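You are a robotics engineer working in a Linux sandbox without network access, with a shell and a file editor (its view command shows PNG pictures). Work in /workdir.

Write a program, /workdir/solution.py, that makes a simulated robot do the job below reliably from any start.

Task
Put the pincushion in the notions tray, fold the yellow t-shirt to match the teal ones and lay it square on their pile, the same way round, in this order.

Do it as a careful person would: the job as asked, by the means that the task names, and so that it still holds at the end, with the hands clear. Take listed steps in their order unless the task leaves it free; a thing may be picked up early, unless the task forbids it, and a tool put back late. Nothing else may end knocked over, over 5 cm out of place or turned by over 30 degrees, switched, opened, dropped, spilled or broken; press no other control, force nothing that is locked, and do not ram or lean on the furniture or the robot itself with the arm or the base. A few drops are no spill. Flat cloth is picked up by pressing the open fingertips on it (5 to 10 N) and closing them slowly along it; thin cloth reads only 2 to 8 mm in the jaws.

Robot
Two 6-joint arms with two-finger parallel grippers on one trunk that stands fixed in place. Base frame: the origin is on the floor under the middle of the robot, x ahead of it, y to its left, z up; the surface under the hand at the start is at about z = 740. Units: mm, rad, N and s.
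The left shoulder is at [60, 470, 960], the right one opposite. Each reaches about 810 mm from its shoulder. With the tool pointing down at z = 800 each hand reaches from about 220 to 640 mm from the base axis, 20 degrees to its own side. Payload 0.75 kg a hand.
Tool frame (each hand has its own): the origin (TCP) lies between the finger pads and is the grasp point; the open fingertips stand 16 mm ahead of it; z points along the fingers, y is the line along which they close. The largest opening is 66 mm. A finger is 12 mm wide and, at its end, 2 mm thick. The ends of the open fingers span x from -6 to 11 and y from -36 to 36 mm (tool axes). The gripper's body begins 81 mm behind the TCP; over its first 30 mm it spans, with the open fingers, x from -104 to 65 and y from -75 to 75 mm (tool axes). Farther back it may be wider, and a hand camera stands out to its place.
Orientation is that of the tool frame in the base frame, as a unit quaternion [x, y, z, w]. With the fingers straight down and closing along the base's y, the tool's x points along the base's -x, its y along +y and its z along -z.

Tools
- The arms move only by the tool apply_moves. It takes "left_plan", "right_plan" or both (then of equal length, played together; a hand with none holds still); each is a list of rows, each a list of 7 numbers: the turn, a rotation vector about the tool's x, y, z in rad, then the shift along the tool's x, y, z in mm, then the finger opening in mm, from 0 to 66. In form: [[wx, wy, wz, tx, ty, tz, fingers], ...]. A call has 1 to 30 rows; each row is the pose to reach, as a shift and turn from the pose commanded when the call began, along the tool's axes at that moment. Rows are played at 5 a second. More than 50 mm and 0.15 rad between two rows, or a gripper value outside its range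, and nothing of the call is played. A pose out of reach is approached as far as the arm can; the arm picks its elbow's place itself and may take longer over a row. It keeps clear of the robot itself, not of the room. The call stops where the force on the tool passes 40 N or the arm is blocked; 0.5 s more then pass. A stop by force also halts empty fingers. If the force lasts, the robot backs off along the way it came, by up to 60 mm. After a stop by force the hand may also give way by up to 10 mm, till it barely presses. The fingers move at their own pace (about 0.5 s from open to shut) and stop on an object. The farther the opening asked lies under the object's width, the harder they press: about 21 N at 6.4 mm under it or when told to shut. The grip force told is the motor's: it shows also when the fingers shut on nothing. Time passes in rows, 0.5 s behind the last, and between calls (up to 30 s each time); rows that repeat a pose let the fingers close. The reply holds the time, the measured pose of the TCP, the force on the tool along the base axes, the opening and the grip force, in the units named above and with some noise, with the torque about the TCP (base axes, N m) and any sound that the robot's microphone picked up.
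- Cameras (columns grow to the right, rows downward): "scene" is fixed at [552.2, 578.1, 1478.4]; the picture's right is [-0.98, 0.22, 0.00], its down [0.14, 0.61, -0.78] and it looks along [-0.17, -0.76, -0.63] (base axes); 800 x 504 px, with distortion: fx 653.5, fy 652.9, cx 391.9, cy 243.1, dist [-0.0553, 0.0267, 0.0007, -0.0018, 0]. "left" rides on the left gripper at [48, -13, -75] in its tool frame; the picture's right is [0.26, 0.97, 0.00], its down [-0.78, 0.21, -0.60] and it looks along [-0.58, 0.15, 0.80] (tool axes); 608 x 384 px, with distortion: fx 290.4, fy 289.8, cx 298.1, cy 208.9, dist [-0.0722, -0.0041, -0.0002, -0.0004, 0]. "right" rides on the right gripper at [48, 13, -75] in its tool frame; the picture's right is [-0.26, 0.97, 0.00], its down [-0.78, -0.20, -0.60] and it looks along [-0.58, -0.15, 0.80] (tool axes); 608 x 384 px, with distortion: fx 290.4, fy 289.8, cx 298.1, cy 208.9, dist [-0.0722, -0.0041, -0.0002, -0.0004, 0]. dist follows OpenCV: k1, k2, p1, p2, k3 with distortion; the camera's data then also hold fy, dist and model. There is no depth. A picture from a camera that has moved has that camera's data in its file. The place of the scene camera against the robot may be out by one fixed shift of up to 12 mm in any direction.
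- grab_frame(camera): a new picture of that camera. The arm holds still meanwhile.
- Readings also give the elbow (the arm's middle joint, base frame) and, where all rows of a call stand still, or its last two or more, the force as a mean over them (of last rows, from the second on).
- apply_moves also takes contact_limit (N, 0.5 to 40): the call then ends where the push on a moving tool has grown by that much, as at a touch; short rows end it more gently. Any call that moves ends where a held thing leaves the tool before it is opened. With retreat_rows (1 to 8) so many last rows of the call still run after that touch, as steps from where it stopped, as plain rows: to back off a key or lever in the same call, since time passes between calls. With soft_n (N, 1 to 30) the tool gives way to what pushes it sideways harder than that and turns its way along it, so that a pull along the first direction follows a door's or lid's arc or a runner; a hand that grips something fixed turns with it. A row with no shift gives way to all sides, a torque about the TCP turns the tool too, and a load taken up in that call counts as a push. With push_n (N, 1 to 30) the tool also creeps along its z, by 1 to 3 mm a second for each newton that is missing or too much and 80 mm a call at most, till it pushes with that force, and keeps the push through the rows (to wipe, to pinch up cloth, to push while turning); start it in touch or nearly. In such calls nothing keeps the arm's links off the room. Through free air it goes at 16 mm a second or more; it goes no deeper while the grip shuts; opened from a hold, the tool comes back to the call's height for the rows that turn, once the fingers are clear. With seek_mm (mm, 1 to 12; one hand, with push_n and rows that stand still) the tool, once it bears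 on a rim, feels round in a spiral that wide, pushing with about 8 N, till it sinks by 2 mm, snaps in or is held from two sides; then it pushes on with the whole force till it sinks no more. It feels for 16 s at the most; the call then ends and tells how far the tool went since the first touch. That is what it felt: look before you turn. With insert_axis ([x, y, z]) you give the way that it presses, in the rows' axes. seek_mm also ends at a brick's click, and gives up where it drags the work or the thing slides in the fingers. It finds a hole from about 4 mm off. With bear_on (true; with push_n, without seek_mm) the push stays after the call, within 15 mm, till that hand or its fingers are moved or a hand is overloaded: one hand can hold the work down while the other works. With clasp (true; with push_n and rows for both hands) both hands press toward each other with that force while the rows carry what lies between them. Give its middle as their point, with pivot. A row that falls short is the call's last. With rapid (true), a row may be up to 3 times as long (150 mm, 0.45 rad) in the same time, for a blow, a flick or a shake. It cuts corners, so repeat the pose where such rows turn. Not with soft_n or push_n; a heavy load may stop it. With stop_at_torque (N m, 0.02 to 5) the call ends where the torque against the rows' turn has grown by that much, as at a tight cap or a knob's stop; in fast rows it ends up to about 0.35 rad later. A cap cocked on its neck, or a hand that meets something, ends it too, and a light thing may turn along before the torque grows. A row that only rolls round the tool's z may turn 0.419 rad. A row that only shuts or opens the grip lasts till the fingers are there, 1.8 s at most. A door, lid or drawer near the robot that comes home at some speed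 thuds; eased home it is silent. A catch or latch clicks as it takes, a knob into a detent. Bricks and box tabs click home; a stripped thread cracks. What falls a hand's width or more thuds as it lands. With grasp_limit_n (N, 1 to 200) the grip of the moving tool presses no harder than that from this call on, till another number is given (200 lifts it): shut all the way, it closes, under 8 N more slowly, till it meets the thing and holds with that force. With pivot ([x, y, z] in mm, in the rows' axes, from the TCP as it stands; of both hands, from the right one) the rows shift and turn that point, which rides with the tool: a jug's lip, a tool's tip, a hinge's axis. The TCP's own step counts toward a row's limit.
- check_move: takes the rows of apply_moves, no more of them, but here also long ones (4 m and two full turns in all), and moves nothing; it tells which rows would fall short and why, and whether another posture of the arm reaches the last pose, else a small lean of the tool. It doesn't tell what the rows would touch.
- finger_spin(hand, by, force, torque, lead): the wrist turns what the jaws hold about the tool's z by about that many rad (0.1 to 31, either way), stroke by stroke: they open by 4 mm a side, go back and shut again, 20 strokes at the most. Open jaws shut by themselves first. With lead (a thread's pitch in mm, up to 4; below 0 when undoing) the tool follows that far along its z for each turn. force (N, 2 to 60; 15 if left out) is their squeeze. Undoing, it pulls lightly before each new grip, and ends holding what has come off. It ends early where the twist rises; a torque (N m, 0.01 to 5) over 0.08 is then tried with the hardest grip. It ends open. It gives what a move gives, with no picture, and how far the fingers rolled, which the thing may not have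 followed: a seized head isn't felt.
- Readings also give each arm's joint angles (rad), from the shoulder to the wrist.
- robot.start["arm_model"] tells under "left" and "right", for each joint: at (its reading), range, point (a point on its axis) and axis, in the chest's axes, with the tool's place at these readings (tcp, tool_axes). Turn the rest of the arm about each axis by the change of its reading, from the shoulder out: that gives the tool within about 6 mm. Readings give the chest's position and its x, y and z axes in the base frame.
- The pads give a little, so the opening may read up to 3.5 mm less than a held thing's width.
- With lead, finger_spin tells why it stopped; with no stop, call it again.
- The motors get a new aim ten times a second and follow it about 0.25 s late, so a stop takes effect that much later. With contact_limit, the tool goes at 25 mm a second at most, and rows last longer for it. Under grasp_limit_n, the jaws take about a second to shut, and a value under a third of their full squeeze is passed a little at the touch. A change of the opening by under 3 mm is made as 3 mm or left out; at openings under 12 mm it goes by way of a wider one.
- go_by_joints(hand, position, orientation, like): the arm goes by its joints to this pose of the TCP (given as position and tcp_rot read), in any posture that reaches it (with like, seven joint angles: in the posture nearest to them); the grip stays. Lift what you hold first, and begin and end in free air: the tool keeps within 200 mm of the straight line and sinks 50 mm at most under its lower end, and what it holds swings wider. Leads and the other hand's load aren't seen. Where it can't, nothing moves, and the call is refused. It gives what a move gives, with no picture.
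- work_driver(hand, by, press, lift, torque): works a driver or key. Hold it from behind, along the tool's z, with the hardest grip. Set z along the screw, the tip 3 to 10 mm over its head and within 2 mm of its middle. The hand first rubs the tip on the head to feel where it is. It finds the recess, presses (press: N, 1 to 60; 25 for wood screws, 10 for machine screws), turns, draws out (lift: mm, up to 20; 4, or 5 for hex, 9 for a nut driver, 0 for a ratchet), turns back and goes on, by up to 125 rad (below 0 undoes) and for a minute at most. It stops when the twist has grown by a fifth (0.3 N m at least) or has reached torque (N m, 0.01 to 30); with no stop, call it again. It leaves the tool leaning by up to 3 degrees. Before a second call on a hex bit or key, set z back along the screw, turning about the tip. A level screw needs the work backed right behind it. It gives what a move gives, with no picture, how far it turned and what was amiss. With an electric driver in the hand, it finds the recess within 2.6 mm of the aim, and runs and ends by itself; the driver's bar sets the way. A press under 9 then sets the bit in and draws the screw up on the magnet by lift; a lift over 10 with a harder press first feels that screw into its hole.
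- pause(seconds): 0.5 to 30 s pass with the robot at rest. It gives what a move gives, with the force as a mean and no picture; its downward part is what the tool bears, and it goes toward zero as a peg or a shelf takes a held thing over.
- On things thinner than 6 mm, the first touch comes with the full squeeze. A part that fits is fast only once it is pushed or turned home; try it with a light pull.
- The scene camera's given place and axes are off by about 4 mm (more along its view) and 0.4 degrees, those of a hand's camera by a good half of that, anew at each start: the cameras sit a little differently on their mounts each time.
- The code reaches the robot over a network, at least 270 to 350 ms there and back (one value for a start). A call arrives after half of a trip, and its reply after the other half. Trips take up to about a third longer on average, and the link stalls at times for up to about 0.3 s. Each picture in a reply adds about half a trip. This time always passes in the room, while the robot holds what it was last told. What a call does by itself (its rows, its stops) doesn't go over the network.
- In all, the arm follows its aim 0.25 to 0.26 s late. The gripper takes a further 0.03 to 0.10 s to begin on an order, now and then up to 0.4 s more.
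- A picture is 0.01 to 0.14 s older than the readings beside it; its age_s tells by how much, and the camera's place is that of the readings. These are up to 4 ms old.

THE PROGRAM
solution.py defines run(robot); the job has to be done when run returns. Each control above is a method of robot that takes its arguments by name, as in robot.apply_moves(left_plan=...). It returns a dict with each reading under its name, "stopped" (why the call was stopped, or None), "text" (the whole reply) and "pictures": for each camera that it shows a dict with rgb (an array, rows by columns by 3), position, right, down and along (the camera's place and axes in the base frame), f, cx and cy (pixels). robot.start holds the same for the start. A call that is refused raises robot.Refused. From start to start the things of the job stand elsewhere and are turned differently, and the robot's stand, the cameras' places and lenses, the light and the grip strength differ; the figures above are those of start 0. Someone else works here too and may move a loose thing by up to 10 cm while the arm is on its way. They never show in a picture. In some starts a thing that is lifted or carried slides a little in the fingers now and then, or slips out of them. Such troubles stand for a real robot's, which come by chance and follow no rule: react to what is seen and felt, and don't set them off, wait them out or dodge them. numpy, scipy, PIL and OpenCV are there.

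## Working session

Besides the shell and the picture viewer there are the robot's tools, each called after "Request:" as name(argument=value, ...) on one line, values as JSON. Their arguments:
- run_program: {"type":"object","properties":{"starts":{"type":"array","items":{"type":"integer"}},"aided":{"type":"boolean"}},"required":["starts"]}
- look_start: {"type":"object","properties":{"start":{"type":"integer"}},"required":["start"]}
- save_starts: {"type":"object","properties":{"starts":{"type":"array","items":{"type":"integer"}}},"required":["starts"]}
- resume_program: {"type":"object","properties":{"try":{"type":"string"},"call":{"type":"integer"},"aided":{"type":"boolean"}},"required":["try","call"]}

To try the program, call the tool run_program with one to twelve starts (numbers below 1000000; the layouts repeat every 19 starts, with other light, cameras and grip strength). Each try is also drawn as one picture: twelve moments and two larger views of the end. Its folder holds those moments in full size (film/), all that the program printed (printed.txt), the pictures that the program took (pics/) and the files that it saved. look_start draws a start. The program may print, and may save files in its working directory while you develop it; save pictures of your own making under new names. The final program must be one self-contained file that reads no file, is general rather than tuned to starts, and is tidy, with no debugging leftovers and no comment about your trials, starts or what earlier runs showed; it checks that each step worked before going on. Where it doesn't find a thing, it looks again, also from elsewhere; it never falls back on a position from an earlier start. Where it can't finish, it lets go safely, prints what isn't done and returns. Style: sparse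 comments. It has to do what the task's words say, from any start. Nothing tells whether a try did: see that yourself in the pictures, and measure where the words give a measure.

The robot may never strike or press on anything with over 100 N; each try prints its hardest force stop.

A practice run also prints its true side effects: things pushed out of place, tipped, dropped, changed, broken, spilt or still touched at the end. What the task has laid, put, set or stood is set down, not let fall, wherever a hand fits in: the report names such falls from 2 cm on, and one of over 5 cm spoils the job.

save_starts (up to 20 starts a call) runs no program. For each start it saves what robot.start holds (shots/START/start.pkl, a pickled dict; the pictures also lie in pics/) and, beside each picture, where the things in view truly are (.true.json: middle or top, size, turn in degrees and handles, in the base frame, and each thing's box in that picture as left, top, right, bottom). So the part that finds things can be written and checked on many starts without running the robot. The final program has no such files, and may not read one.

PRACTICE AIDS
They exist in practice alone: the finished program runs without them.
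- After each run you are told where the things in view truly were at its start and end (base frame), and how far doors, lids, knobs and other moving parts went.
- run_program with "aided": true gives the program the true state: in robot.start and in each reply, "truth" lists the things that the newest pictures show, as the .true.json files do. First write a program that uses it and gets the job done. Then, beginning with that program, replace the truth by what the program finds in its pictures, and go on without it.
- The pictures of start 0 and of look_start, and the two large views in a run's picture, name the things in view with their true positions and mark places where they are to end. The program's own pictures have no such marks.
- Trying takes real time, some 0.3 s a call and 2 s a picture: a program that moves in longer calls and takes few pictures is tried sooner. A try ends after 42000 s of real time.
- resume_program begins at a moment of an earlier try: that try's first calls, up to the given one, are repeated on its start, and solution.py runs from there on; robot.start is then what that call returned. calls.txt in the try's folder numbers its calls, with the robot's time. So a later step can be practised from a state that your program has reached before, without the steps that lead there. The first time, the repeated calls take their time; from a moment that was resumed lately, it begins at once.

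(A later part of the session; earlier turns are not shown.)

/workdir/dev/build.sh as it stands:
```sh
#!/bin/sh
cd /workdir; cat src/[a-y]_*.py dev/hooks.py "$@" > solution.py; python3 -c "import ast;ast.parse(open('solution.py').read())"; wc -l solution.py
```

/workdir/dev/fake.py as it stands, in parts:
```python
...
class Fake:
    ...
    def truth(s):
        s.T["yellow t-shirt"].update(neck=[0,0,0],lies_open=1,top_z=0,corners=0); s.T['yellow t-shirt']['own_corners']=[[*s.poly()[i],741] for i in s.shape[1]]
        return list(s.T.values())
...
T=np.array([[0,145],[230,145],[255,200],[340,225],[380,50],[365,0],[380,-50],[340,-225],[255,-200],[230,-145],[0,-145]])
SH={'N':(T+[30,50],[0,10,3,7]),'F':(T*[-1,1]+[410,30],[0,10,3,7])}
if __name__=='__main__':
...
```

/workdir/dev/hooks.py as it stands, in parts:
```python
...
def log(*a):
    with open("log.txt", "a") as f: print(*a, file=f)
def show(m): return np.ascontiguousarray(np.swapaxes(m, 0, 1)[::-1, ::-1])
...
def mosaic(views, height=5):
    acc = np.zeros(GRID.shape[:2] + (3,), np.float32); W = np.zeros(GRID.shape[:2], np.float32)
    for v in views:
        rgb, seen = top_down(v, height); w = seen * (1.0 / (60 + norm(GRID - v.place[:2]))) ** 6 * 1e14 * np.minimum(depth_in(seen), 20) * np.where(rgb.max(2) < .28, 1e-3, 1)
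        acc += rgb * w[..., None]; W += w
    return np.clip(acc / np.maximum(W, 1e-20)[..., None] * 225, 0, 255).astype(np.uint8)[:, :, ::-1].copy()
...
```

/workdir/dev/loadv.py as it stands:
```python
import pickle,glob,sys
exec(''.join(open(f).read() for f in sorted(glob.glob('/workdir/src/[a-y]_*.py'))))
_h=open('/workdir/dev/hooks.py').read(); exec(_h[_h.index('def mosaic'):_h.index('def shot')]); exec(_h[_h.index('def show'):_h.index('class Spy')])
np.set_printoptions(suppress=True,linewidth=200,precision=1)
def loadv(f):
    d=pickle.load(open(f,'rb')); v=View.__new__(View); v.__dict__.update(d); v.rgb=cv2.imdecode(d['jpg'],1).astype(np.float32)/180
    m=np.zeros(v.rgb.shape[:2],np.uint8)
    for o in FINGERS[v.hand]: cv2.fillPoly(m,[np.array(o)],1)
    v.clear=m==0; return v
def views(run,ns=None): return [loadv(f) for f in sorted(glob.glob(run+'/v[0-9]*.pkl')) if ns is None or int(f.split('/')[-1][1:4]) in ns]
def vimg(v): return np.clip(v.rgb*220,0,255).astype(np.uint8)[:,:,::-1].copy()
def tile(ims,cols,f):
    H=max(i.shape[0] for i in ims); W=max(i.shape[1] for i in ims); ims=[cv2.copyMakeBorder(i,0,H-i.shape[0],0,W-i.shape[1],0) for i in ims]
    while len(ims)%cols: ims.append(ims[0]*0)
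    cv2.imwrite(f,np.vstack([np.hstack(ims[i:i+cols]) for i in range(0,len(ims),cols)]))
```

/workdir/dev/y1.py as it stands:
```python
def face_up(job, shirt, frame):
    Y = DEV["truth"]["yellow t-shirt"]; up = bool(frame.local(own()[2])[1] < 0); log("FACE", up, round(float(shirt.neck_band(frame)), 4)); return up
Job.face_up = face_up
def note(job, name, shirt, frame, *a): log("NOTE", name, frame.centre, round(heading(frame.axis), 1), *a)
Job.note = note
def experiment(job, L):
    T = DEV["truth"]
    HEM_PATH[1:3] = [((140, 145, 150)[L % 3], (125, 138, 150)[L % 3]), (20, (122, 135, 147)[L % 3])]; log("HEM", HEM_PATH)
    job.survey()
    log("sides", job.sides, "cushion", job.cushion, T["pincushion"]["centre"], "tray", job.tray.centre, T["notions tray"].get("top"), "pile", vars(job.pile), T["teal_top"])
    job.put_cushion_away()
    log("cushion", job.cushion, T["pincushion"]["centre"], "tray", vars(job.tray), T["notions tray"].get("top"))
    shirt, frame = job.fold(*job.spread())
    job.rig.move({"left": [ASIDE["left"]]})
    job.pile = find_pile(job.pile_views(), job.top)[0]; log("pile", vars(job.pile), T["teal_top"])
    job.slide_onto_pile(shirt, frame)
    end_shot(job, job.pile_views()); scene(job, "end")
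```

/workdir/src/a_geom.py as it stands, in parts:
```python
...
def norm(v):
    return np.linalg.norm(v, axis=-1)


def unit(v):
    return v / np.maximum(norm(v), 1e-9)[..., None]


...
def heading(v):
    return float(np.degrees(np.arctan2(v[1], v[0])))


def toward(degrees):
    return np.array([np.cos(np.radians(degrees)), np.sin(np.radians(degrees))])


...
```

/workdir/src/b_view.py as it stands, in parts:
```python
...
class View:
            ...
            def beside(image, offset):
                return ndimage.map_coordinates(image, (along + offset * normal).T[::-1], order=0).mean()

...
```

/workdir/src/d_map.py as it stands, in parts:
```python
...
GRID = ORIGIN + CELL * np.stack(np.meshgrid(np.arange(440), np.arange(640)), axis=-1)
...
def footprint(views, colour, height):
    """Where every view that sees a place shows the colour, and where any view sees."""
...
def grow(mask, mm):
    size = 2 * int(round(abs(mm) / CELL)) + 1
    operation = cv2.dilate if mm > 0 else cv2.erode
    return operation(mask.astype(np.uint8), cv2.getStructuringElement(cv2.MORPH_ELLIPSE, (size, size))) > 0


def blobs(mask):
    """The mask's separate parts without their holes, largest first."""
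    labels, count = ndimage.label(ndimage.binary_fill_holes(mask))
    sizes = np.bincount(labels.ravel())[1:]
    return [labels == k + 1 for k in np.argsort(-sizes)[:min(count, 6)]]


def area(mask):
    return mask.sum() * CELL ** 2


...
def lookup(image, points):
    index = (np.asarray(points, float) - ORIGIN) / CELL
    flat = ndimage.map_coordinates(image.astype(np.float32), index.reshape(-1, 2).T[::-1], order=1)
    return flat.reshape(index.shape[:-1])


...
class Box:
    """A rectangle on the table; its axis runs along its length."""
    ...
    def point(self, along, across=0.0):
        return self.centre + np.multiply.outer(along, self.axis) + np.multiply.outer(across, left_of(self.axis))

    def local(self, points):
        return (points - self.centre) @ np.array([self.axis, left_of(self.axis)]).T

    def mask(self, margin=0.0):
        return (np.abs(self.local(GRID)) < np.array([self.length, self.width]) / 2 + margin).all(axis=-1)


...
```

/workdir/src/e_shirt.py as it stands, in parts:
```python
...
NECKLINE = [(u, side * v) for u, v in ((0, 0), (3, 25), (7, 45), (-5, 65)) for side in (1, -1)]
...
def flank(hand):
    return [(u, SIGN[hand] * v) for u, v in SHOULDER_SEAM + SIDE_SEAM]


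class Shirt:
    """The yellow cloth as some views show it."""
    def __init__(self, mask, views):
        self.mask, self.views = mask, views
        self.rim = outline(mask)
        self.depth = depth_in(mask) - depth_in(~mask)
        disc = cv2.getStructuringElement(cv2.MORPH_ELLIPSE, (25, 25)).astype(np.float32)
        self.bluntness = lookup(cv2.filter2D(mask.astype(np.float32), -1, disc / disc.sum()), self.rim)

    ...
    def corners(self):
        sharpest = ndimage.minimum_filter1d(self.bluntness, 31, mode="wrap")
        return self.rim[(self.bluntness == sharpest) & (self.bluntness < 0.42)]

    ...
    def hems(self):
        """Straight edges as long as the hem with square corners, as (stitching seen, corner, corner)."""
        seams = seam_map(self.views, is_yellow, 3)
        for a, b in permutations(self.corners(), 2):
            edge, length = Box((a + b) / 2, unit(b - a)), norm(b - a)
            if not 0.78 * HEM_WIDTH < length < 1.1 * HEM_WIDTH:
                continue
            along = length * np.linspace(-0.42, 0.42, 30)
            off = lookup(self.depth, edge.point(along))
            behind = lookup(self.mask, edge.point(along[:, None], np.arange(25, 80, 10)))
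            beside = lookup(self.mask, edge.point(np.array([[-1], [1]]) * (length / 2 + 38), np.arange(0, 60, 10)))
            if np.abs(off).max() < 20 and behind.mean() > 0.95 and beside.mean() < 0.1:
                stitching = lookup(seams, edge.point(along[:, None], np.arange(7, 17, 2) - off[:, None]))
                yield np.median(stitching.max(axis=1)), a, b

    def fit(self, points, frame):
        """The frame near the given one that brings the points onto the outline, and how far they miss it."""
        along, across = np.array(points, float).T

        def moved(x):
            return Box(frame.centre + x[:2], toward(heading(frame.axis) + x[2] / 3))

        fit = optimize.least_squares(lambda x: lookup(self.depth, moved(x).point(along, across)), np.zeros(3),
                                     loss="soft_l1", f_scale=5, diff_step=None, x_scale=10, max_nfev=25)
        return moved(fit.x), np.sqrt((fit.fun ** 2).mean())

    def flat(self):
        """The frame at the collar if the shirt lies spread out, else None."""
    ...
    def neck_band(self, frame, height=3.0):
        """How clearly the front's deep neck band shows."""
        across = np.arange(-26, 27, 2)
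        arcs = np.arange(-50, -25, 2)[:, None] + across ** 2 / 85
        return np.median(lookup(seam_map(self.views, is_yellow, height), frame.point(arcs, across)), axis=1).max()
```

```bash
cd /workdir && sed -i "s/'N':(T+\[30,50\],\[0,10,3,7\])/'N':(T+[30,30],[10,0,7,3])/" dev/fake.py && time python3 dev/fake.py N 14 1 && cut -c1-220 tmp/fake/log.txt | tail -70
```

```text
start 14
a, **k); log(f"< {name}", r if isinstance(r, (bool, list, type(None))) else ""); return r
                                          ~^^^^^^^^^^^^^^
  File "/workdir/solution.py", line 1027, in spread
    raise Failed("the t-shirt could not be spread out")
Failed: the t-shirt could not be spread out

wall 33 t 530.099999999999
start 1
a, **k); log(f"< {name}", r if isinstance(r, (bool, list, type(None))) else ""); return r
                                          ~^^^^^^^^^^^^^^
  File "/workdir/solution.py", line 1027, in spread
    raise Failed("the t-shirt could not be spread out")
Failed: the t-shirt could not be spread out

wall 33 t 511.9499999999991
< shake_out [array([265.1, 121. ]), array([ 265.1, -121. ])]
  c170 t=408.1 w=27 | l [329, 178, 1137, -3, -18, -11, 66] err [0.5 0.5 7.6] F [0 0 0] op 66.0 | r [345, -142, 1150, -19, -19, 21, 66] err [ 0.1 -0.8  8.3] F [0 0 0] op 66.0 
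SHOT 16 see c172 v52 {'own_corners': [[np.float64(260.0), np.float64(-115.0), 741], [np.float64(260.0), np.float64(175.0), 741], [np.float64(600.0), np.float64(-195.0), 741], [np.float64(600.0), np.float64(255.0), 741]],
  area 120128.0 hems [(0.019, 'hem1@5', 'hem0@5')] flat None
> shake_out c172
PINCH {'left': ([271.0, 164.0], 'hem1@16'), 'right': ([271.0, -104.0], 'hem0@16')}
  c173 t=412.3 w=27 | l [271, 164, 762, -15, 0, 0, 30] err [-0.6 -1.2  1.3] F [0 0 0] op 30.0 | r [271, -104, 762, 15, 0, 0, 30] err [-0.6  1.7  2.1] F [0 0 0] op 30.0 
  c174 t=416.0 w=28 | l [269, 167, 732, -15, 0, 0, 0] err [ 3.5 -7.4  8.3] F [0 0 0] op 3 | r [270, -107, 732, 15, 0, 0, 0] err [3.  8.1 9.6] F [0 0 0] op 3 
  held True
  c176 t=424.7 w=28 | l [262, 130, 753, -20, 0, 0, 0] err [ 3.1 -9.5  5.8] F [0 0 0] op 3 | r [262, -130, 753, 20, 0, 0, 0] err [3.1 9.5 5.8] F [0 0 0] op 3 
  c177 t=426.7 w=28 | l [262, 130, 803, -20, 0, 0, 34] err [  3.6 -10.4  15.1] F [0 0 0] op 34.0 | r [262, -130, 803, 20, 0, 0, 34] err [ 3.6 10.4 15.1] F [0 0 0] op 34.0 
< shake_out [array([265.1, 121. ]), array([ 265.1, -121. ])]
  c178 t=429.4 w=28 | l [329, 178, 1137, -3, -18, -11, 66] err [0.5 0.5 7.6] F [0 0 0] op 66.0 | r [345, -142, 1150, -19, -19, 21, 66] err [ 0.1 -0.8  8.3] F [0 0 0] op 66.0 
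SHOT 17 see c180 v54 {'own_corners': [[np.float64(260.0), np.float64(-115.0), 741], [np.float64(260.0), np.float64(175.0), 741], [np.float64(600.0), np.float64(-195.0), 741], [np.float64(600.0), np.float64(255.0), 741]],
  area 120128.0 hems [(0.019, 'hem1@5', 'hem0@5')] flat None
> shake_out c180
PINCH {'left': ([271.0, 164.0], 'hem1@16'), 'right': ([271.0, -104.0], 'hem0@16')}
  c181 t=433.6 w=29 | l [271, 164, 762, -15, 0, 0, 30] err [-0.6 -1.2  1.3] F [0 0 0] op 30.0 | r [271, -104, 762, 15, 0, 0, 30] err [-0.6  1.7  2.1] F [0 0 0] op 30.0 
  c182 t=437.3 w=29 | l [269, 167, 732, -15, 0, 0, 0] err [ 3.5 -7.4  8.3] F [0 0 0] op 3 | r [270, -107, 732, 15, 0, 0, 0] err [3.  8.1 9.6] F [0 0 0] op 3 
  held True
  c184 t=446.0 w=29 | l [262, 130, 753, -20, 0, 0, 0] err [ 3.1 -9.5  5.8] F [0 0 0] op 3 | r [262, -130, 753, 20, 0, 0, 0] err [3.1 9.5 5.8] F [0 0 0] op 3 
  c185 t=448.0 w=29 | l [262, 130, 803, -20, 0, 0, 34] err [  3.6 -10.4  15.1] F [0 0 0] op 34.0 | r [262, -130, 803, 20, 0, 0, 34] err [ 3.6 10.4 15.1] F [0 0 0] op 34.0 
< shake_out [array([265.1, 121. ]), array([ 265.1, -121. ])]
  c186 t=450.7 w=29 | l [329, 178, 1137, -3, -18, -11, 66] err [0.5 0.5 7.6] F [0 0 0] op 66.0 | r [345, -142, 1150, -19, -19, 21, 66] err [ 0.1 -0.8  8.3] F [0 0 0] op 66.0 
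SHOT 18 see c188 v56 {'own_corners': [[np.float64(260.0), np.float64(-115.0), 741], [np.float64(260.0), np.float64(175.0), 741], [np.float64(600.0), np.float64(-195.0), 741], [np.float64(600.0), np.float64(255.0), 741]],
  area 120128.0 hems [(0.019, 'hem1@5', 'hem0@5')] flat None
> shake_out c188
PINCH {'left': ([271.0, 164.0], 'hem1@16'), 'right': ([271.0, -104.0], 'hem0@16')}
  c189 t=454.9 w=30 | l [271, 164, 762, -15, 0, 0, 30] err [-0.6 -1.2  1.3] F [0 0 0] op 30.0 | r [271, -104, 762, 15, 0, 0, 30] err [-0.6  1.7  2.1] F [0 0 0] op 30.0 
  c190 t=458.6 w=30 | l [269, 167, 732, -15, 0, 0, 0] err [ 3.5 -7.4  8.3] F [0 0 0] op 3 | r [270, -107, 732, 15, 0, 0, 0] err [3.  8.1 9.6] F [0 0 0] op 3 
  held True
  c192 t=467.3 w=30 | l [262, 130, 753, -20, 0, 0, 0] err [ 3.1 -9.5  5.8] F [0 0 0] op 3 | r [262, -130, 753, 20, 0, 0, 0] err [3.1 9.5 5.8] F [0 0 0] op 3 
  c193 t=469.3 w=30 | l [262, 130, 803, -20, 0, 0, 34] err [  3.6 -10.4  15.1] F [0 0 0] op 34.0 | r [262, -130, 803, 20, 0, 0, 34] err [ 3.6 10.4 15.1] F [0 0 0] op 34.0 
< shake_out [array([265.1, 121. ]), array([ 265.1, -121. ])]
  c194 t=472.0 w=30 | l [329, 178, 1137, -3, -18, -11, 66] err [0.5 0.5 7.6] F [0 0 0] op 66.0 | r [345, -142, 1150, -19, -19, 21, 66] err [ 0.1 -0.8  8.3] F [0 0 0] op 66.0 
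SHOT 19 see c196 v58 {'own_corners': [[np.float64(260.0), np.float64(-115.0), 741], [np.float64(260.0), np.float64(175.0), 741], [np.float64(600.0), np.float64(-195.0), 741], [np.float64(600.0), np.float64(255.0), 741]],
  area 120128.0 hems [(0.019, 'hem1@5', 'hem0@5')] flat None
> shake_out c196
PINCH {'left': ([271.0, 164.0], 'hem1@16'), 'right': ([271.0, -104.0], 'hem0@16')}
  c197 t=476.2 w=31 | l [271, 164, 762, -15, 0, 0, 30] err [-0.6 -1.2  1.3] F [0 0 0] op 30.0 | r [271, -104, 762, 15, 0, 0, 30] err [-0.6  1.7  2.1] F [0 0 0] op 30.0 
  c198 t=479.9 w=31 | l [269, 167, 732, -15, 0, 0, 0] err [ 3.5 -7.4  8.3] F [0 0 0] op 3 | r [270, -107, 732, 15, 0, 0, 0] err [3.  8.1 9.6] F [0 0 0] op 3 
  held True
  c200 t=488.6 w=32 | l [262, 130, 753, -20, 0, 0, 0] err [ 3.1 -9.5  5.8] F [0 0 0] op 3 | r [262, -130, 753, 20, 0, 0, 0] err [3.1 9.5 5.8] F [0 0 0] op 3 
  c201 t=490.6 w=32 | l [262, 130, 803, -20, 0, 0, 34] err [  3.6 -10.4  15.1] F [0 0 0] op 34.0 | r [262, -130, 803, 20, 0, 0, 34] err [ 3.6 10.4 15.1] F [0 0 0] op 34.0 
< shake_out [array([265.1, 121. ]), array([ 265.1, -121. ])]
  c202 t=493.3 w=32 | l [329, 178, 1137, -3, -18, -11, 66] err [0.5 0.5 7.6] F [0 0 0] op 66.0 | r [345, -142, 1150, -19, -19, 21, 66] err [ 0.1 -0.8  8.3] F [0 0 0] op 66.0 
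SHOT 20 see c204 v60 {'own_corners': [[np.float64(260.0), np.float64(-115.0), 741], [np.float64(260.0), np.float64(175.0), 741], [np.float64(600.0), np.float64(-195.0), 741], [np.float64(600.0), np.float64(255.0), 741]],
  area 120128.0 hems [(0.019, 'hem1@5', 'hem0@5')] flat None
> shake_out c204
PINCH {'left': ([271.0, 164.0], 'hem1@16'), 'right': ([271.0, -104.0], 'hem0@16')}
  c205 t=497.5 w=32 | l [271, 164, 762, -15, 0, 0, 30] err [-0.6 -1.2  1.3] F [0 0 0] op 30.0 | r [271, -104, 762, 15, 0, 0, 30] err [-0.6  1.7  2.1] F [0 0 0] op 30.0 
  c206 t=501.2 w=33 | l [269, 167, 732, -15, 0, 0, 0] err [ 3.5 -7.4  8.3] F [0 0 0] op 3 | r [270, -107, 732, 15, 0, 0, 0] err [3.  8.1 9.6] F [0 0 0] op 3 
  held True
  c208 t=509.9 w=33 | l [262, 130, 753, -20, 0, 0, 0] err [ 3.1 -9.5  5.8] F [0 0 0] op 3 | r [262, -130, 753, 20, 0, 0, 0] err [3.1 9.5 5.8] F [0 0 0] op 3 
  c209 t=511.9 w=33 | l [262, 130, 803, -20, 0, 0, 34] err [  3.6 -10.4  15.1] F [0 0 0] op 34.0 | r [262, -130, 803, 20, 0, 0, 34] err [ 3.6 10.4 15.1] F [0 0 0] op 34.0 
< shake_out [array([265.1, 121. ]), array([ 265.1, -121. ])]
Traceback (most recent call last):
  File "/workdir/solution.py", line 1210, in run
    try: experiment(job, layout(robot))
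         ~~~~~~~~~~^^^^^^^^^^^^^^^^^^^^
  File "/workdir/solution.py", line 1226, in experiment
    shirt, frame = job.fold(*job.spread())
                             ~~~~~~~~~~^^
  File "/workdir/solution.py", line 1190, in g
    log(f"> {name} c{DEV['calls']}"); r = f(job, *a, **k); log(f"< {name}", r if isinstance(r, (bool, list, type(None))) else ""); return r
                                          ~^^^^^^^^^^^^^^
  File "/workdir/solution.py", line 1027, in spread
    raise Failed("the t-shirt could not be spread out")
Failed: the t-shirt could not be spread out

real	1m6.835s
user	0m58.071s
sys	0m5.806s
```

```bash
cd /workdir && sed -i 's/ndimage.map_coordinates(image.astype(np.float32), index/ndimage.map_coordinates(image.astype(float, copy=False), index/' src/d_map.py && sed -i 's/self.depth = depth_in(mask) - depth_in(~mask)/self.depth = (depth_in(mask) - depth_in(~mask)).astype(float)/; s/, diff_step=None//' src/e_shirt.py && cat > tmp/t.py <<'E'
exec(open('/workdir/dev/loadv.py').read())
import re,os
for run in sorted(glob.glob('runs/00[67]_*')):
    L=open(run+'/log.txt').read()
    for m in re.finditer(r'SHOT (\d+) (flat|hem)\S* c\d+ v(\d+)',L):
        n=int(m[3]); V=views(run,[n-1,n]); y=footprint(V,is_yellow,5)[0]; y&=GRID[...,0]>150
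        s=Shirt(blobs(grow(grow(y,-2),2))[0],V); Y=V[-1].truth['yellow t-shirt']; C=np.array(Y['own_corners'])[:,:2]
        mid=GRID[s.mask].mean(0); pts=NECKLINE+flank('left')+flank('right')
        f,miss=min((s.fit(pts,Box(mid+175*toward(a),toward(a))) for a in range(0,360,30)),key=lambda r:r[1])
        print(run[5:],m[1],m[2],'area',area(s.mask),'miss %.1f'%miss,'head %.1f'%heading(f.axis),'flat',s.flat() is not None,'neck',f.local(np.array(Y['neck'][:2])),'C',f.local(C).round().astype(int).tolist(),'band %.3f'%s.neck_band(f),[(round(float(h[0]),3),int(norm(h[1]-C[:2]).min()),int(norm(h[2]-C[:2]).min())) for h in s.hems()])
E
python3 tmp/t.py
```

```text
006_start0 9 hem area 43656.0 miss 12.9 head 75.2 flat False neck [ -74.9 -107.2] C [[-208, -84], [-123, -64], [5, 85], [-293, -129]] band 0.007 []
006_start0 11 flat area 43996.0 miss 13.6 head 73.2 flat False neck [ -73.5 -102.3] C [[-207, -84], [-124, -61], [-1, 93], [-290, -131]] band 0.008 []
006_start0 12 hem area 43952.0 miss 13.6 head 74.0 flat False neck [ -71.9 -103.8] C [[-206, -84], [-121, -62], [4, 90], [-289, -130]] band 0.007 []
006_start0 14 flat area 53016.0 miss 9.9 head 164.8 flat False neck [-331.3  -75.1] C [[-310, 58], [-289, -26], [-138, -153], [-354, 143]] band 0.000 [(0.051, 213, 118), (0.051, 213, 117), (0.056, 213, 116), (0.057, 213, 115), (0.057, 213, 115)]
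006_start1 7 hem area 71320.0 miss 24.2 head 94.4 flat False neck [-160.   -22.8] C [[-19, -107], [-277, -93], [-329, 113], [59, 49]] band 0.045 [(0.051, 16, 21)]
006_start1 9 flat area 108320.0 miss 5.6 head 179.5 flat True neck [ 1.7 -7.4] C [[-359, -145], [-354, 108], [-88, 135], [-96, -149]] band 0.010 [(0.045, 20, 12)]
006_start12 5 hem area 75012.0 miss 13.5 head -98.5 flat False neck [-146.4    2.1] C [[-51, 160], [-305, 118], [-317, -129], [65, -69]] band 0.019 [(0.055, 5, 6)]
006_start12 7 flat area 102908.0 miss 2.9 head -2.5 flat True neck [9.7 2.6] C [[-288, -125], [-302, 131], [-88, 205], [-100, -182]] band 0.013 []
006_start14 7 hem area 77756.0 miss 11.1 head -100.5 flat False neck [-121.6  -21.2] C [[-304, 117], [-42, 158], [55, -71], [-324, -121]] band 0.019 [(0.042, 7, 2)]
006_start14 9 flat area 109144.0 miss 4.7 head -176.3 flat True neck [-1.4 -2.1] C [[-373, -138], [-364, 123], [-80, 147], [-102, -159]] band 0.010 [(0.005, 4, 305), (0.042, 8, 4)]
006_start6 5 hem area 69028.0 miss 22.1 head -102.6 flat False neck [-188.6   27.6] C [[-46, 128], [-287, 102], [-361, -128], [37, -6]] band 0.032 []
006_start6 7 flat area 103516.0 miss 6.5 head 4.9 flat True neck [14.3 -6.8] C [[-295, -136], [-277, 131], [-65, 190], [-71, -204]] band 0.010 []
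006_start8 7 hem area 67172.0 miss 16.2 head 101.4 flat False neck [-92.4  45.2] C [[-285, -134], [-20, -125], [8, 72], [-285, 131]] band 0.064 [(0.014, 288, 3), (0.017, 215, 288), (0.048, 3, 5)]
006_start8 9 flat area 102756.0 miss 5.7 head 1.4 flat True neck [12.9  3.1] C [[-303, -133], [-289, 120], [-132, 161], [-117, -171]] band 0.011 []
006_start9 7 hem area 39976.0 miss 40.8 head 107.5 flat False neck [-102.2  -25.5] C [[-272, 110], [-233, -111], [4, 16], [-271, 87]] band 0.000 []
006_start9 9 flat area 71556.0 miss 16.0 head -106.7 flat False neck [-57.   92.2] C [[29, -41], [-205, -90], [-286, 158], [20, -106]] band 0.037 [(0.055, 261, 59), (0.052, 261, 61), (0.055, 261, 62), (0.055, 261, 63), (0.055, 261, 65), (0.056, 261, 66), (0.058, 261, 57)]
```

```bash
cd /workdir && cat > tmp/t2.py <<'E'
exec(open('/workdir/dev/loadv.py').read())
fs=['runs/006_start12/m05_hem.png','runs/006_start12/m07_flat.png','runs/006_start6/m05_hem.png','runs/006_start6/m07_flat.png','runs/006_start8/m07_hem.png','runs/006_start8/m09_flat.png','runs/006_start14/m07_hem.png','runs/006_start14/m09_flat.png']
tile([cv2.resize(cv2.imread(f),None,fx=1.2,fy=1.2) for f in fs],4,'tmp/a.png')
E
python3 tmp/t2.py; grep -n "flat" runs/006_start12/log.txt | cut -c1-400
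```

```text
75:SHOT 7 flat c95 v35 {'own_corners': [[254.0, -45.0, 750.0], [251.0, 211.0, 761.0], [468.0, 275.0, 741.0], [439.0, -111.0, 741.0]], 'neck': [557.0, 69.0, 742.0], 'lies_open': 0.83, 'top_z': 776.0, 'corners': [[476.0, 268.0, 749.0], [227.0, 224.0, 751.0], [223.0, -60.0, 746.0], [446.0, -123.0, 747.0]]}
```

View /workdir/tmp/a.png

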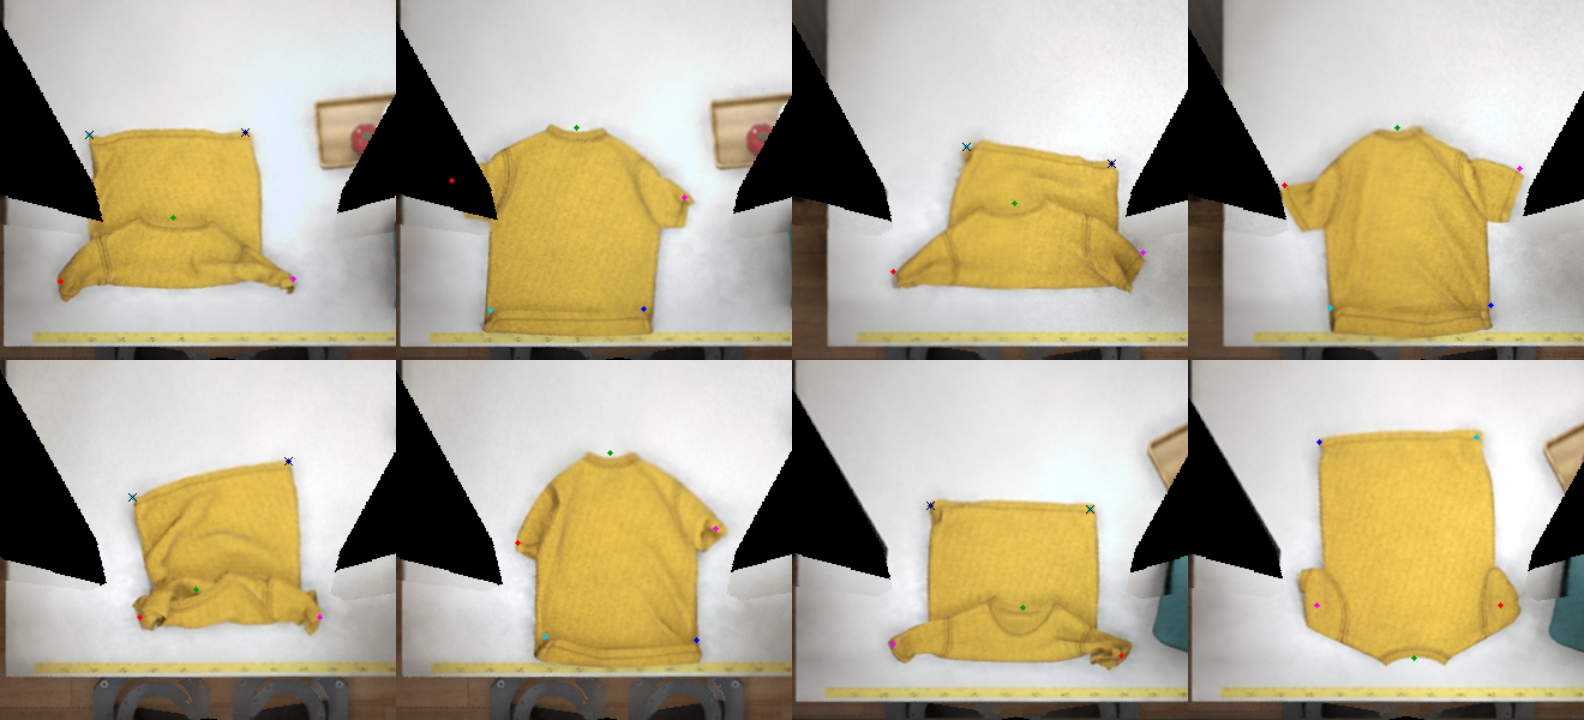

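```bash
cd /workdir && python3 - <<'E'
s=open('src/e_shirt.py').read()
s=s.replace('''        sharpest = ndimage.minimum_filter1d(self.bluntness, 31, mode="wrap")
        return self.rim[(self.bluntness == sharpest) & (self.bluntness < 0.42)]''','''        bluntness = self.bluntness + 1e-7 * np.arange(len(self.rim))
        return self.rim[(bluntness == ndimage.minimum_filter1d(bluntness, 31, mode="wrap")) & (bluntness < 0.42)]''')
s=s.replace('* (length / 2 + 38), np.arange(0, 60, 10)))','* (length / 2 + 45), np.arange(0, 50, 10)))')
s=s.replace('np.abs(off).max() < 20 and behind.mean() > 0.95 and beside.mean() < 0.1','np.abs(off).max() < 20 and behind.mean() > 0.93 and beside.mean() < 0.15')
open('src/e_shirt.py','w').write(s)
E
python3 tmp/t.py | sed 's/neck.*band/band/' ; dev/build.sh dev/y1.py && time python3 dev/fake.py N 14 | tail -3 && grep -v "^SHOT" tmp/fake/log.txt | cut -c1-200 | sed -n '/> spread/,$p' | head -60
```

```text
006_start0 9 hem area 43656.0 miss 12.9 head 75.2 flat False band 0.007 []
006_start0 11 flat area 43996.0 miss 13.6 head 73.2 flat False band 0.008 []
006_start0 12 hem area 43952.0 miss 13.6 head 74.0 flat False band 0.007 []
006_start0 14 flat area 53016.0 miss 9.9 head 164.8 flat False band 0.000 []
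006_start1 7 hem area 71320.0 miss 24.2 head 94.4 flat False band 0.045 [(0.051, 16, 21)]
006_start1 9 flat area 108320.0 miss 5.6 head 179.5 flat True band 0.010 [(0.045, 20, 12)]
006_start12 5 hem area 75012.0 miss 13.5 head -98.5 flat False band 0.019 [(0.055, 5, 6)]
006_start12 7 flat area 102908.0 miss 2.9 head -2.5 flat True band 0.013 []
006_start14 7 hem area 77756.0 miss 11.1 head -100.5 flat False band 0.019 [(0.042, 7, 2)]
006_start14 9 flat area 109144.0 miss 4.7 head -176.3 flat True band 0.010 [(0.005, 4, 305), (0.042, 8, 4)]
006_start6 5 hem area 69028.0 miss 22.1 head -102.6 flat False band 0.032 []
006_start6 7 flat area 103516.0 miss 6.5 head 4.9 flat True band 0.010 []
006_start8 7 hem area 67172.0 miss 16.2 head 101.4 flat False band 0.064 [(0.014, 288, 3), (0.017, 215, 288), (0.048, 3, 5)]
006_start8 9 flat area 102756.0 miss 5.7 head 1.4 flat True band 0.011 [(0.057, 63, 50)]
006_start9 7 hem area 39976.0 miss 40.8 head 107.5 flat False band 0.000 []
006_start9 9 flat area 71556.0 miss 16.0 head -106.7 flat False band 0.037 [(0.055, 261, 59), (0.052, 24, 210)]
1230 solution.py
Failed: the t-shirt could not be spread out

wall 35 t 530.099999999999
> spread c57
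  c58 t=100.3 w=8 | l [329, 178, 1137, -3, -18, -11, 66] err [0.5 0.5 7.6] F [0 0 0] op 66.0 | r [345, -142, 1150, -19, -19, 21, 66] err [-5.7 -0.  18.4] F [0 0 0] op 66.0 
  area 120104.0 hems [(0.02, 'hem1@5', 'hem0@5')] flat None
> shake_out c60
PINCH {'left': ([275.0, 164.0], 'hem1@16'), 'right': ([275.0, -104.0], 'hem0@16')}
  c61 t=104.5 w=9 | l [275, 164, 762, -15, 0, 0, 30] err [-0.6 -1.3  1.3] F [0 0 0] op 30.0 | r [275, -104, 762, 15, 0, 0, 30] err [-0.6  1.7  2.1] F [0 0 0] op 30.0 
  c62 t=108.2 w=9 | l [273, 167, 732, -15, 0, 0, 0] err [ 3.6 -7.4  8.4] F [0 0 0] op 3 | r [274, -107, 732, 15, 0, 0, 0] err [3.1 8.1 9.7] F [0 0 0] op 3 
  held True
  c64 t=116.9 w=9 | l [262, 130, 753, -20, 0, 0, 0] err [ 3.1 -9.5  5.8] F [0 0 0] op 3 | r [262, -130, 753, 20, 0, 0, 0] err [3.1 9.5 5.8] F [0 0 0] op 3 
  c65 t=118.9 w=9 | l [262, 130, 803, -20, 0, 0, 34] err [  3.6 -10.4  15.1] F [0 0 0] op 34.0 | r [262, -130, 803, 20, 0, 0, 34] err [ 3.6 10.4 15.1] F [0 0 0] op 34.0 
< shake_out [array([265.1, 121. ]), array([ 265.1, -121. ])]
  c66 t=121.6 w=10 | l [329, 178, 1137, -3, -18, -11, 66] err [0.5 0.5 7.6] F [0 0 0] op 66.0 | r [345, -142, 1150, -19, -19, 21, 66] err [ 0.1 -0.8  8.3] F [0 0 0] op 66.0 
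  area 120104.0 hems [(0.02, 'hem1@5', 'hem0@5')] flat None
> shake_out c68
PINCH {'left': ([275.0, 164.0], 'hem1@16'), 'right': ([275.0, -104.0], 'hem0@16')}
  c69 t=125.8 w=11 | l [275, 164, 762, -15, 0, 0, 30] err [-0.6 -1.3  1.3] F [0 0 0] op 30.0 | r [275, -104, 762, 15, 0, 0, 30] err [-0.6  1.7  2.1] F [0 0 0] op 30.0 
  c70 t=129.5 w=11 | l [273, 167, 732, -15, 0, 0, 0] err [ 3.6 -7.4  8.4] F [0 0 0] op 3 | r [274, -107, 732, 15, 0, 0, 0] err [3.1 8.1 9.7] F [0 0 0] op 3 
  held True
  c72 t=138.2 w=11 | l [262, 130, 753, -20, 0, 0, 0] err [ 3.1 -9.5  5.8] F [0 0 0] op 3 | r [262, -130, 753, 20, 0, 0, 0] err [3.1 9.5 5.8] F [0 0 0] op 3 
  c73 t=140.2 w=11 | l [262, 130, 803, -20, 0, 0, 34] err [  3.6 -10.4  15.1] F [0 0 0] op 34.0 | r [262, -130, 803, 20, 0, 0, 34] err [ 3.6 10.4 15.1] F [0 0 0] op 34.0 
< shake_out [array([265.1, 121. ]), array([ 265.1, -121. ])]
  c74 t=142.9 w=11 | l [329, 178, 1137, -3, -18, -11, 66] err [0.5 0.5 7.6] F [0 0 0] op 66.0 | r [345, -142, 1150, -19, -19, 21, 66] err [ 0.1 -0.8  8.3] F [0 0 0] op 66.0 
  area 120104.0 hems [(0.02, 'hem1@5', 'hem0@5')] flat None
> shake_out c76
PINCH {'left': ([275.0, 164.0], 'hem1@16'), 'right': ([275.0, -104.0], 'hem0@16')}
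  c77 t=147.1 w=12 | l [275, 164, 762, -15, 0, 0, 30] err [-0.6 -1.3  1.3] F [0 0 0] op 30.0 | r [275, -104, 762, 15, 0, 0, 30] err [-0.6  1.7  2.1] F [0 0 0] op 30.0 
  c78 t=150.8 w=12 | l [273, 167, 732, -15, 0, 0, 0] err [ 3.6 -7.4  8.4] F [0 0 0] op 3 | r [274, -107, 732, 15, 0, 0, 0] err [3.1 8.1 9.7] F [0 0 0] op 3 
  held True
  c80 t=159.5 w=12 | l [262, 130, 753, -20, 0, 0, 0] err [ 3.1 -9.5  5.8] F [0 0 0] op 3 | r [262, -130, 753, 20, 0, 0, 0] err [3.1 9.5 5.8] F [0 0 0] op 3 
  c81 t=161.5 w=12 | l [262, 130, 803, -20, 0, 0, 34] err [  3.6 -10.4  15.1] F [0 0 0] op 34.0 | r [262, -130, 803, 20, 0, 0, 34] err [ 3.6 10.4 15.1] F [0 0 0] op 34.0 
< shake_out [array([265.1, 121. ]), array([ 265.1, -121. ])]
  c82 t=164.2 w=12 | l [329, 178, 1137, -3, -18, -11, 66] err [0.5 0.5 7.6] F [0 0 0] op 66.0 | r [345, -142, 1150, -19, -19, 21, 66] err [ 0.1 -0.8  8.3] F [0 0 0] op 66.0 
  area 120104.0 hems [(0.02, 'hem1@5', 'hem0@5')] flat None
> shake_out c84
PINCH {'left': ([275.0, 164.0], 'hem1@16'), 'right': ([275.0, -104.0], 'hem0@16')}
  c85 t=168.4 w=13 | l [275, 164, 762, -15, 0, 0, 30] err [-0.6 -1.3  1.3] F [0 0 0] op 30.0 | r [275, -104, 762, 15, 0, 0, 30] err [-0.6  1.7  2.1] F [0 0 0] op 30.0 
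  c86 t=172.1 w=13 | l [273, 167, 732, -15, 0, 0, 0] err [ 3.6 -7.4  8.4] F [0 0 0] op 3 | r [274, -107, 732, 15, 0, 0, 0] err [3.1 8.1 9.7] F [0 0 0] op 3 
  held True
  c88 t=180.8 w=14 | l [262, 130, 753, -20, 0, 0, 0] err [ 3.1 -9.5  5.8] F [0 0 0] op 3 | r [262, -130, 753, 20, 0, 0, 0] err [3.1 9.5 5.8] F [0 0 0] op 3 
  c89 t=182.8 w=14 | l [262, 130, 803, -20, 0, 0, 34] err [  3.6 -10.4  15.1] F [0 0 0] op 34.0 | r [262, -130, 803, 20, 0, 0, 34] err [ 3.6 10.4 15.1] F [0 0 0] op 34.0 
< shake_out [array([265.1, 121. ]), array([ 265.1, -121. ])]
  c90 t=185.5 w=14 | l [329, 178, 1137, -3, -18, -11, 66] err [0.5 0.5 7.6] F [0 0 0] op 66.0 | r [345, -142, 1150, -19, -19, 21, 66] err [ 0.1 -0.8  8.3] F [0 0 0] op 66.0 
  area 120104.0 hems [(0.02, 'hem1@5', 'hem0@5')] flat None
> shake_out c92
PINCH {'left': ([275.0, 164.0], 'hem1@16'), 'right': ([275.0, -104.0], 'hem0@16')}
  c93 t=189.7 w=14 | l [275, 164, 762, -15, 0, 0, 30] err [-0.6 -1.3  1.3] F [0 0 0] op 30.0 | r [275, -104, 762, 15, 0, 0, 30] err [-0.6  1.7  2.1] F [0 0 0] op 30.0 
  c94 t=193.4 w=15 | l [273, 167, 732, -15, 0, 0, 0] err [ 3.6 -7.4  8.4] F [0 0 0] op 3 | r [274, -107, 732, 15, 0, 0, 0] err [3.1 8.1 9.7] F [0 0 0] op 3 
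  held True
  c96 t=202.1 w=15 | l [262, 130, 753, -20, 0, 0, 0] err [ 3.1 -9.5  5.8] F [0 0 0] op 3 | r [262, -130, 753, 20, 0, 0, 0] err [3.1 9.5 5.8] F [0 0 0] op 3 
  c97 t=204.1 w=15 | l [262, 130, 803, -20, 0, 0, 34] err [  3.6 -10.4  15.1] F [0 0 0] op 34.0 | r [262, -130, 803, 20, 0, 0, 34] err [ 3.6 10.4 15.1] F [0 0 0] op 34.0 
< shake_out [array([265.1, 121. ]), array([ 265.1, -121. ])]
  c98 t=206.8 w=15 | l [329, 178, 1137, -3, -18, -11, 66] err [0.5 0.5 7.6] F [0 0 0] op 66.0 | r [345, -142, 1150, -19, -19, 21, 66] err [ 0.1 -0.8  8.3] F [0 0 0] op 66.0 
  area 120104.0 hems [(0.02, 'hem1@5', 'hem0@5')] flat None
> shake_out c100
PINCH {'left': ([275.0, 164.0], 'hem1@16'), 'right': ([275.0, -104.0], 'hem0@16')}
  c101 t=211.0 w=16 | l [275, 164, 762, -15, 0, 0, 30] err [-0.6 -1.3  1.3] F [0 0 0] op 30.0 | r [275, -104, 762, 15, 0, 0, 30] err [-0.6  1.7  2.1] F [0 0 0] op 30.0 
  c102 t=214.7 w=16 | l [273, 167, 732, -15, 0, 0, 0] err [ 3.6 -7.4  8.4] F [0 0 0] op 3 | r [274, -107, 732, 15, 0, 0, 0] err [3.1 8.1 9.7] F [0 0 0] op 3 
  held True
  c104 t=223.4 w=16 | l [262, 130, 753, -20, 0, 0, 0] err [ 3.1 -9.5  5.8] F [0 0 0] op 3 | r [262, -130, 753, 20, 0, 0, 0] err [3.1 9.5 5.8] F [0 0 0] op 3 
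  c105 t=225.4 w=16 | l [262, 130, 803, -20, 0, 0, 34] err [  3.6 -10.4  15.1] F [0 0 0] op 34.0 | r [262, -130, 803, 20, 0, 0, 34] err [ 3.6 10.4 15.1] F [0 0 0] op 34.0 
real	0m35.539s
user	0m29.618s
sys	0m3.469s
```

```bash
cd /workdir && sed -i 's/^T=np.array.*/T=np.array([[0,142],[230,142],[235,190],[310,215],[353,105],[367,85],[380,65],[392,45],[385,0],[392,-45],[380,-65],[367,-85],[353,-105],[310,-215],[235,-190],[230,-142],[0,-142]])/; s/\[10,0,7,3\]/[16,0,13,3]/' dev/fake.py && time python3 dev/fake.py N 14 | tail -3 && grep -v "^SHOT" tmp/fake/log.txt | cut -c1-180 | sed -n '/> spread/,$p' | head -45
cat > tmp/t2.py <<'E'
exec(open('/workdir/dev/loadv.py').read())
import re
L=open('runs/006_start6/log.txt').read(); n=int(re.search(r'SHOT 5 hem c\d+ v(\d+)',L)[1]); V=views('runs/006_start6',[n-1,n]); y=footprint(V,is_yellow,5)[0]&(GRID[...,0]>150)
s=Shirt(blobs(grow(grow(y,-2),2))[0],V); C=np.array(V[-1].truth['yellow t-shirt']['own_corners'])[:,:2]; print(C,s.corners())
for c in C[:2]: print(s.bluntness[norm(s.rim-c)<25].min())
E
python3 tmp/t2.py
```

```text
start 14
wall 13 t 184.85000000000016
> spread c57
  c58 t=100.3 w=8 | l [329, 178, 1137, -3, -18, -11, 66] err [0.5 0.5 7.6] F [0 0 0] op 66.0 | r [345, -142, 1150, -19, -19, 21, 66] err [-5.7 -0.  18.4] F [0 0 0] op 66.0 
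  area 115312.0 hems [(0.02, 'hem1@4', 'hem0@4')] flat (array([647.3,  32.3]), 0.5, 0.0)
FACE True 0.0
< spread 
> tuck_side c60
PINCH {'right': ([593.0, -48.0], 'A@138'), 'left': ([287.0, -51.0], 'hem0@65')}
  c61 t=104.7 w=9 | r [593, -48, 762, 15, 27, 7, 28] err [ 3.7  6.6 13.5] F [0 0 0] op 28.0 | l [287, -51, 762, 1, 0, 0, 28] err [-0.8 -2.9  5.2] F [0 0 0] op 28.0 
  c62 t=108.4 w=9 | r [590, -51, 732, 15, 27, 7, 0] err [ 4.1  7.  14.6] F [0 0 0] op 3 | l [286, -48, 732, 1, 0, 0, 0] err [ 1.3 -7.8 10.8] F [0 0 0] op 3 
  held True
  c63 t=113.0 w=9 | l [284, -51, 751, 1, 0, 0, 0] err [ 1.1 -7.4 11. ] F [0 0 0] op 3 | r [596, -48, 751, 15, 20, 16, 0] err [ 7.9  1.8 14.8] F [0 0 0] op 3 
  c64 t=115.1 w=9 | l [284, -51, 801, 1, 0, 0, 30] err [  2.4 -10.5  29. ] F [0 0 0] op 30.0 | r [596, -48, 801, 15, 20, 16, 30] err [10.6  3.8 38. ] F [0 0 0] op 30.0 
< tuck_side True
  c65 t=118.1 w=10 | l [329, 178, 1137, -3, -18, -11, 66] err [0.5 0.5 7.6] F [0 0 0] op 66.0 | r [345, -142, 1150, -19, -19, 21, 66] err [-3.8 -3.6 18.2] F [0 0 0] op 66.0 
  area 115264.0 hems [(0.02, 'hem1@4', 'hem0@4')] flat (array([647.3,  30. ]), -0.1, 0.0)
NOTE side1 [647.1  31.9] 0.2 1.1243194288161518 [-140.8 -140.9 -141.1 -141.2 -143.3 -201.5 -213.6 -141.7]
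> tuck_side c67
PINCH {'left': ([592.0, 112.0], 'B@134'), 'right': ([287.0, 111.0], 'hem1@66')}
  c68 t=122.6 w=10 | l [592, 112, 762, 0, 18, 0, 28] err [ 1.2 -3.5  6.9] F [0 0 0] op 28.0 | r [287, 111, 762, 9, 21, 3, 28] err [-0.8  3.4  6.7] F [0 0 0] op 28.0 
  c69 t=126.4 w=10 | l [589, 114, 732, 0, 18, 0, 0] err [ 4.9 -6.3 13.3] F [0 0 0] op 3 | r [286, 107, 732, 9, 20, 2, 0] err [-0.5  7.8 12.5] F [0 0 0] op 3 
  held True
  c70 t=131.1 w=10 | l [595, 112, 751, 0, 12, -8, 0] err [3.8 1.5 7.4] F [0 0 0] op 3 | r [284, 111, 751, 9, 3, 8, 0] err [ 0.4  8.9 13.1] F [0 0 0] op 3 
  c71 t=133.1 w=11 | l [595, 112, 801, 0, 12, -8, 30] err [10.6 -3.  35.1] F [0 0 0] op 30.0 | r [284, 111, 801, 9, 4, 9, 30] err [-0.2  7.5 28.3] F [0 0 0] op 30.0 
< tuck_side True
  c72 t=136.2 w=11 | l [329, 178, 1137, -3, -18, -11, 66] err [-5.4  0.8 16.3] F [0 0 0] op 66.0 | r [345, -142, 1150, -19, -19, 21, 66] err [ 0.1 -0.8  8.3] F [0 0 0] op 66.0 
  area 115248.0 hems [(0.02, 'hem1@4', 'hem0@4')] flat (array([647.3,  32.3]), 0.5, 0.0)
NOTE strip [647.1  30. ] -0.0 [280. 280. 280. 280. 280. 280. 280. 280. 284. 388. 400. 412. 424. 380.] [-381.1 -212.     6.9  212. ]
> tuck_hem c74
PINCH {'left': ([460.0, 85.0], 'B@196'), 'right': ([460.0, -25.0], 'A@196')}
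  c75 t=141.2 w=11 | l [460, 85, 762, 90, 0, -24, 40] err [ 2.5 -5.4  7.3] F [0 0 0] op 40.0 | r [460, -25, 762, -90, 0, 24, 40] err [1.5 5.6 8.2] F [0 0 0] op 40.0 
  c76 t=144.9 w=11 | l [457, 88, 732, 90, 0, -24, 0] err [ 5.9 -7.  13.5] F [0 0 0] op 3 | r [457, -28, 732, -90, 0, 24, 0] err [ 5.1  7.9 14.1] F [0 0 0] op 3 
  held True
  c77 t=149.7 w=12 | l [350, 86, 760, 90, 0, -24, 0] err [-0.7 -2.3  2.7] F [0 0 0] op 3 | r [350, -26, 760, -90, 0, 24, 0] err [ 1.6  5.8 14.3] F [0 0 0] op 3 
  c78 t=151.8 w=12 | l [350, 86, 810, 90, 0, -24, 40] err [ 5.8 -9.1 19.7] F [0 0 0] op 40.0 | r [350, -26, 810, -90, 0, 24, 40] err [ 4.9  9.9 23.7] F [0 0 0] op 40.0 
< tuck_hem True
  c79 t=155.6 w=12 | l [329, 178, 1137, -3, -18, -11, 66] err [0.5 0.5 7.6] F [0 0 0] op 66.0 | r [345, -142, 1150, -19, -19, 21, 66] err [ 0.1 -0.8  8.3] F [0 0 0] op 66.0 
  area 115292.0 hems [(0.02, 'hem1@4', 'hem0@4')] flat (array([647.3,  30. ]), -0.1, 0.0)
NOTE packet [459.1  30.4] 0.2 [280. 280. 280. 282. 280. 280. 282. 282. 282. 290. 380. 388.] [-193.6 -212.9  195.1  211.2]
  c82 t=158.3 w=12 | l [260, 260, 1100, -30, 0, 0, 66] err [-1.8  1.   5.2] F [0 0 0] op 66.0 
  c83 t=160.5 w=12 | r [288, -336, 1040, 0, -12, 0, 66] err [-0.3 -1.9  4.6] F [0 0 0] op 66.0 
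  c85 t=163.6 w=12 | r [320, -405, 1040, 50, -8, -9, 66] err [-0.2 -2.2  3.7] F [0 0 0] op 66.0 
pile {'centre': array([ 380.5, -321.5]), 'axis': array([ 1. , -0.2]), 'length': 206.8750762939453, 'width': 188.57620239257812} {'name': 'folded teal t-shirt', 'centre': [375.0, -3
> slide_onto_pile c86
PINCH {'right': ([456.0, -86.0], 'A@154')}
  c87 t=167.4 w=13 | r [456, -86, 762, 0, 0, 0, 60] err [-0.5  3.7  4.8] F [0 0 0] op 60.0 
[[ 497. -163.]
 [ 524.   78.]
 [ 316.  200.]
 [ 348. -215.]] [[ 288. -194.]
 [ 294.  192.]
 [ 514.   80.]
 [ 498. -162.]
 [ 336. -216.]]
0.3605870008468628
0.3417190611362457
real	0m14.395s
user	0m12.010s
sys	0m1.612s
```

```bash
cd /workdir && cat >> tmp/t2.py <<'E'
a,b=np.array([498.,-162]),np.array([514.,80]); edge,length=Box((a+b)/2,unit(b-a)),norm(b-a); along=length*np.linspace(-.42,.42,30)
print(lookup(s.depth,edge.point(along)), lookup(s.mask, edge.point(along[:, None], np.arange(25, 80, 10))).mean(), lookup(s.mask, edge.point(np.array([[-1], [1]]) * (length / 2 + 45), np.arange(0, 50, 10))))
cv2.imwrite('tmp/a.png',show(np.hstack([s.mask[250:600]*255,cv2.cvtColor(mosaic(V)[250:600],cv2.COLOR_BGR2GRAY)]).astype(np.uint8)))
E
python3 tmp/t2.py; tail -5 tmp/fake/log.txt | cut -c1-200
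```

```text
[[ 497. -163.]
 [ 524.   78.]
 [ 316.  200.]
 [ 348. -215.]] [[ 288. -194.]
 [ 294.  192.]
 [ 514.   80.]
 [ 498. -162.]
 [ 336. -216.]]
0.3605870008468628
0.3417190611362457
[-0.6 -1.5 -2.2 -1.7  3.1  6.4  5.9  5.5  6.1  6.6  8.4  9.6  9.4 10.7 11.6 12.3 13.3 14.2 14.7 15.9 15.5 16.3 16.5 16.6 17.5 18.  19.7 20.6 15.6 11.7] 1.0 [[0. 0. 0. 0. 0.]
 [0. 0. 0. 0. 0.]]
  c91 t=181.8 w=13 | r [290, -322, 1040, 0, -12, 0, 66] err [1.7 3.3 6.2] F [0 0 0] op 66.0 
  c93 t=184.9 w=13 | r [323, -390, 1040, 50, -8, -9, 66] err [ 0.9 -1.8  5.2] F [0 0 0] op 66.0 
SHOT 5 end c94 v35 {'own_corners': [[np.float64(264.0), np.float64(-112.0), 741], [np.float64(264.0), np.float64(172.0), 741], [np.float64(574.0), np.float64(-185.0), 741], [np.float64(574.0), np.floa
TEAL {'name': 'folded teal t-shirt', 'centre': [375.0, -326.0, 770.0], 'size': [180.0, 199.0, 20.0], 'yaw': -102.0, 'tilt': 0, 'foot_top_z': [760.0, 781.0], 'box': [-76, -33, 10, 144]}
SCENE 6 end c95 {'own_corners': [[np.float64(264.0), np.float64(-112.0), 741], [np.float64(264.0), np.float64(172.0), 741], [np.float64(574.0), np.float64(-185.0), 741], [np.float64(574.0), np.float64
```

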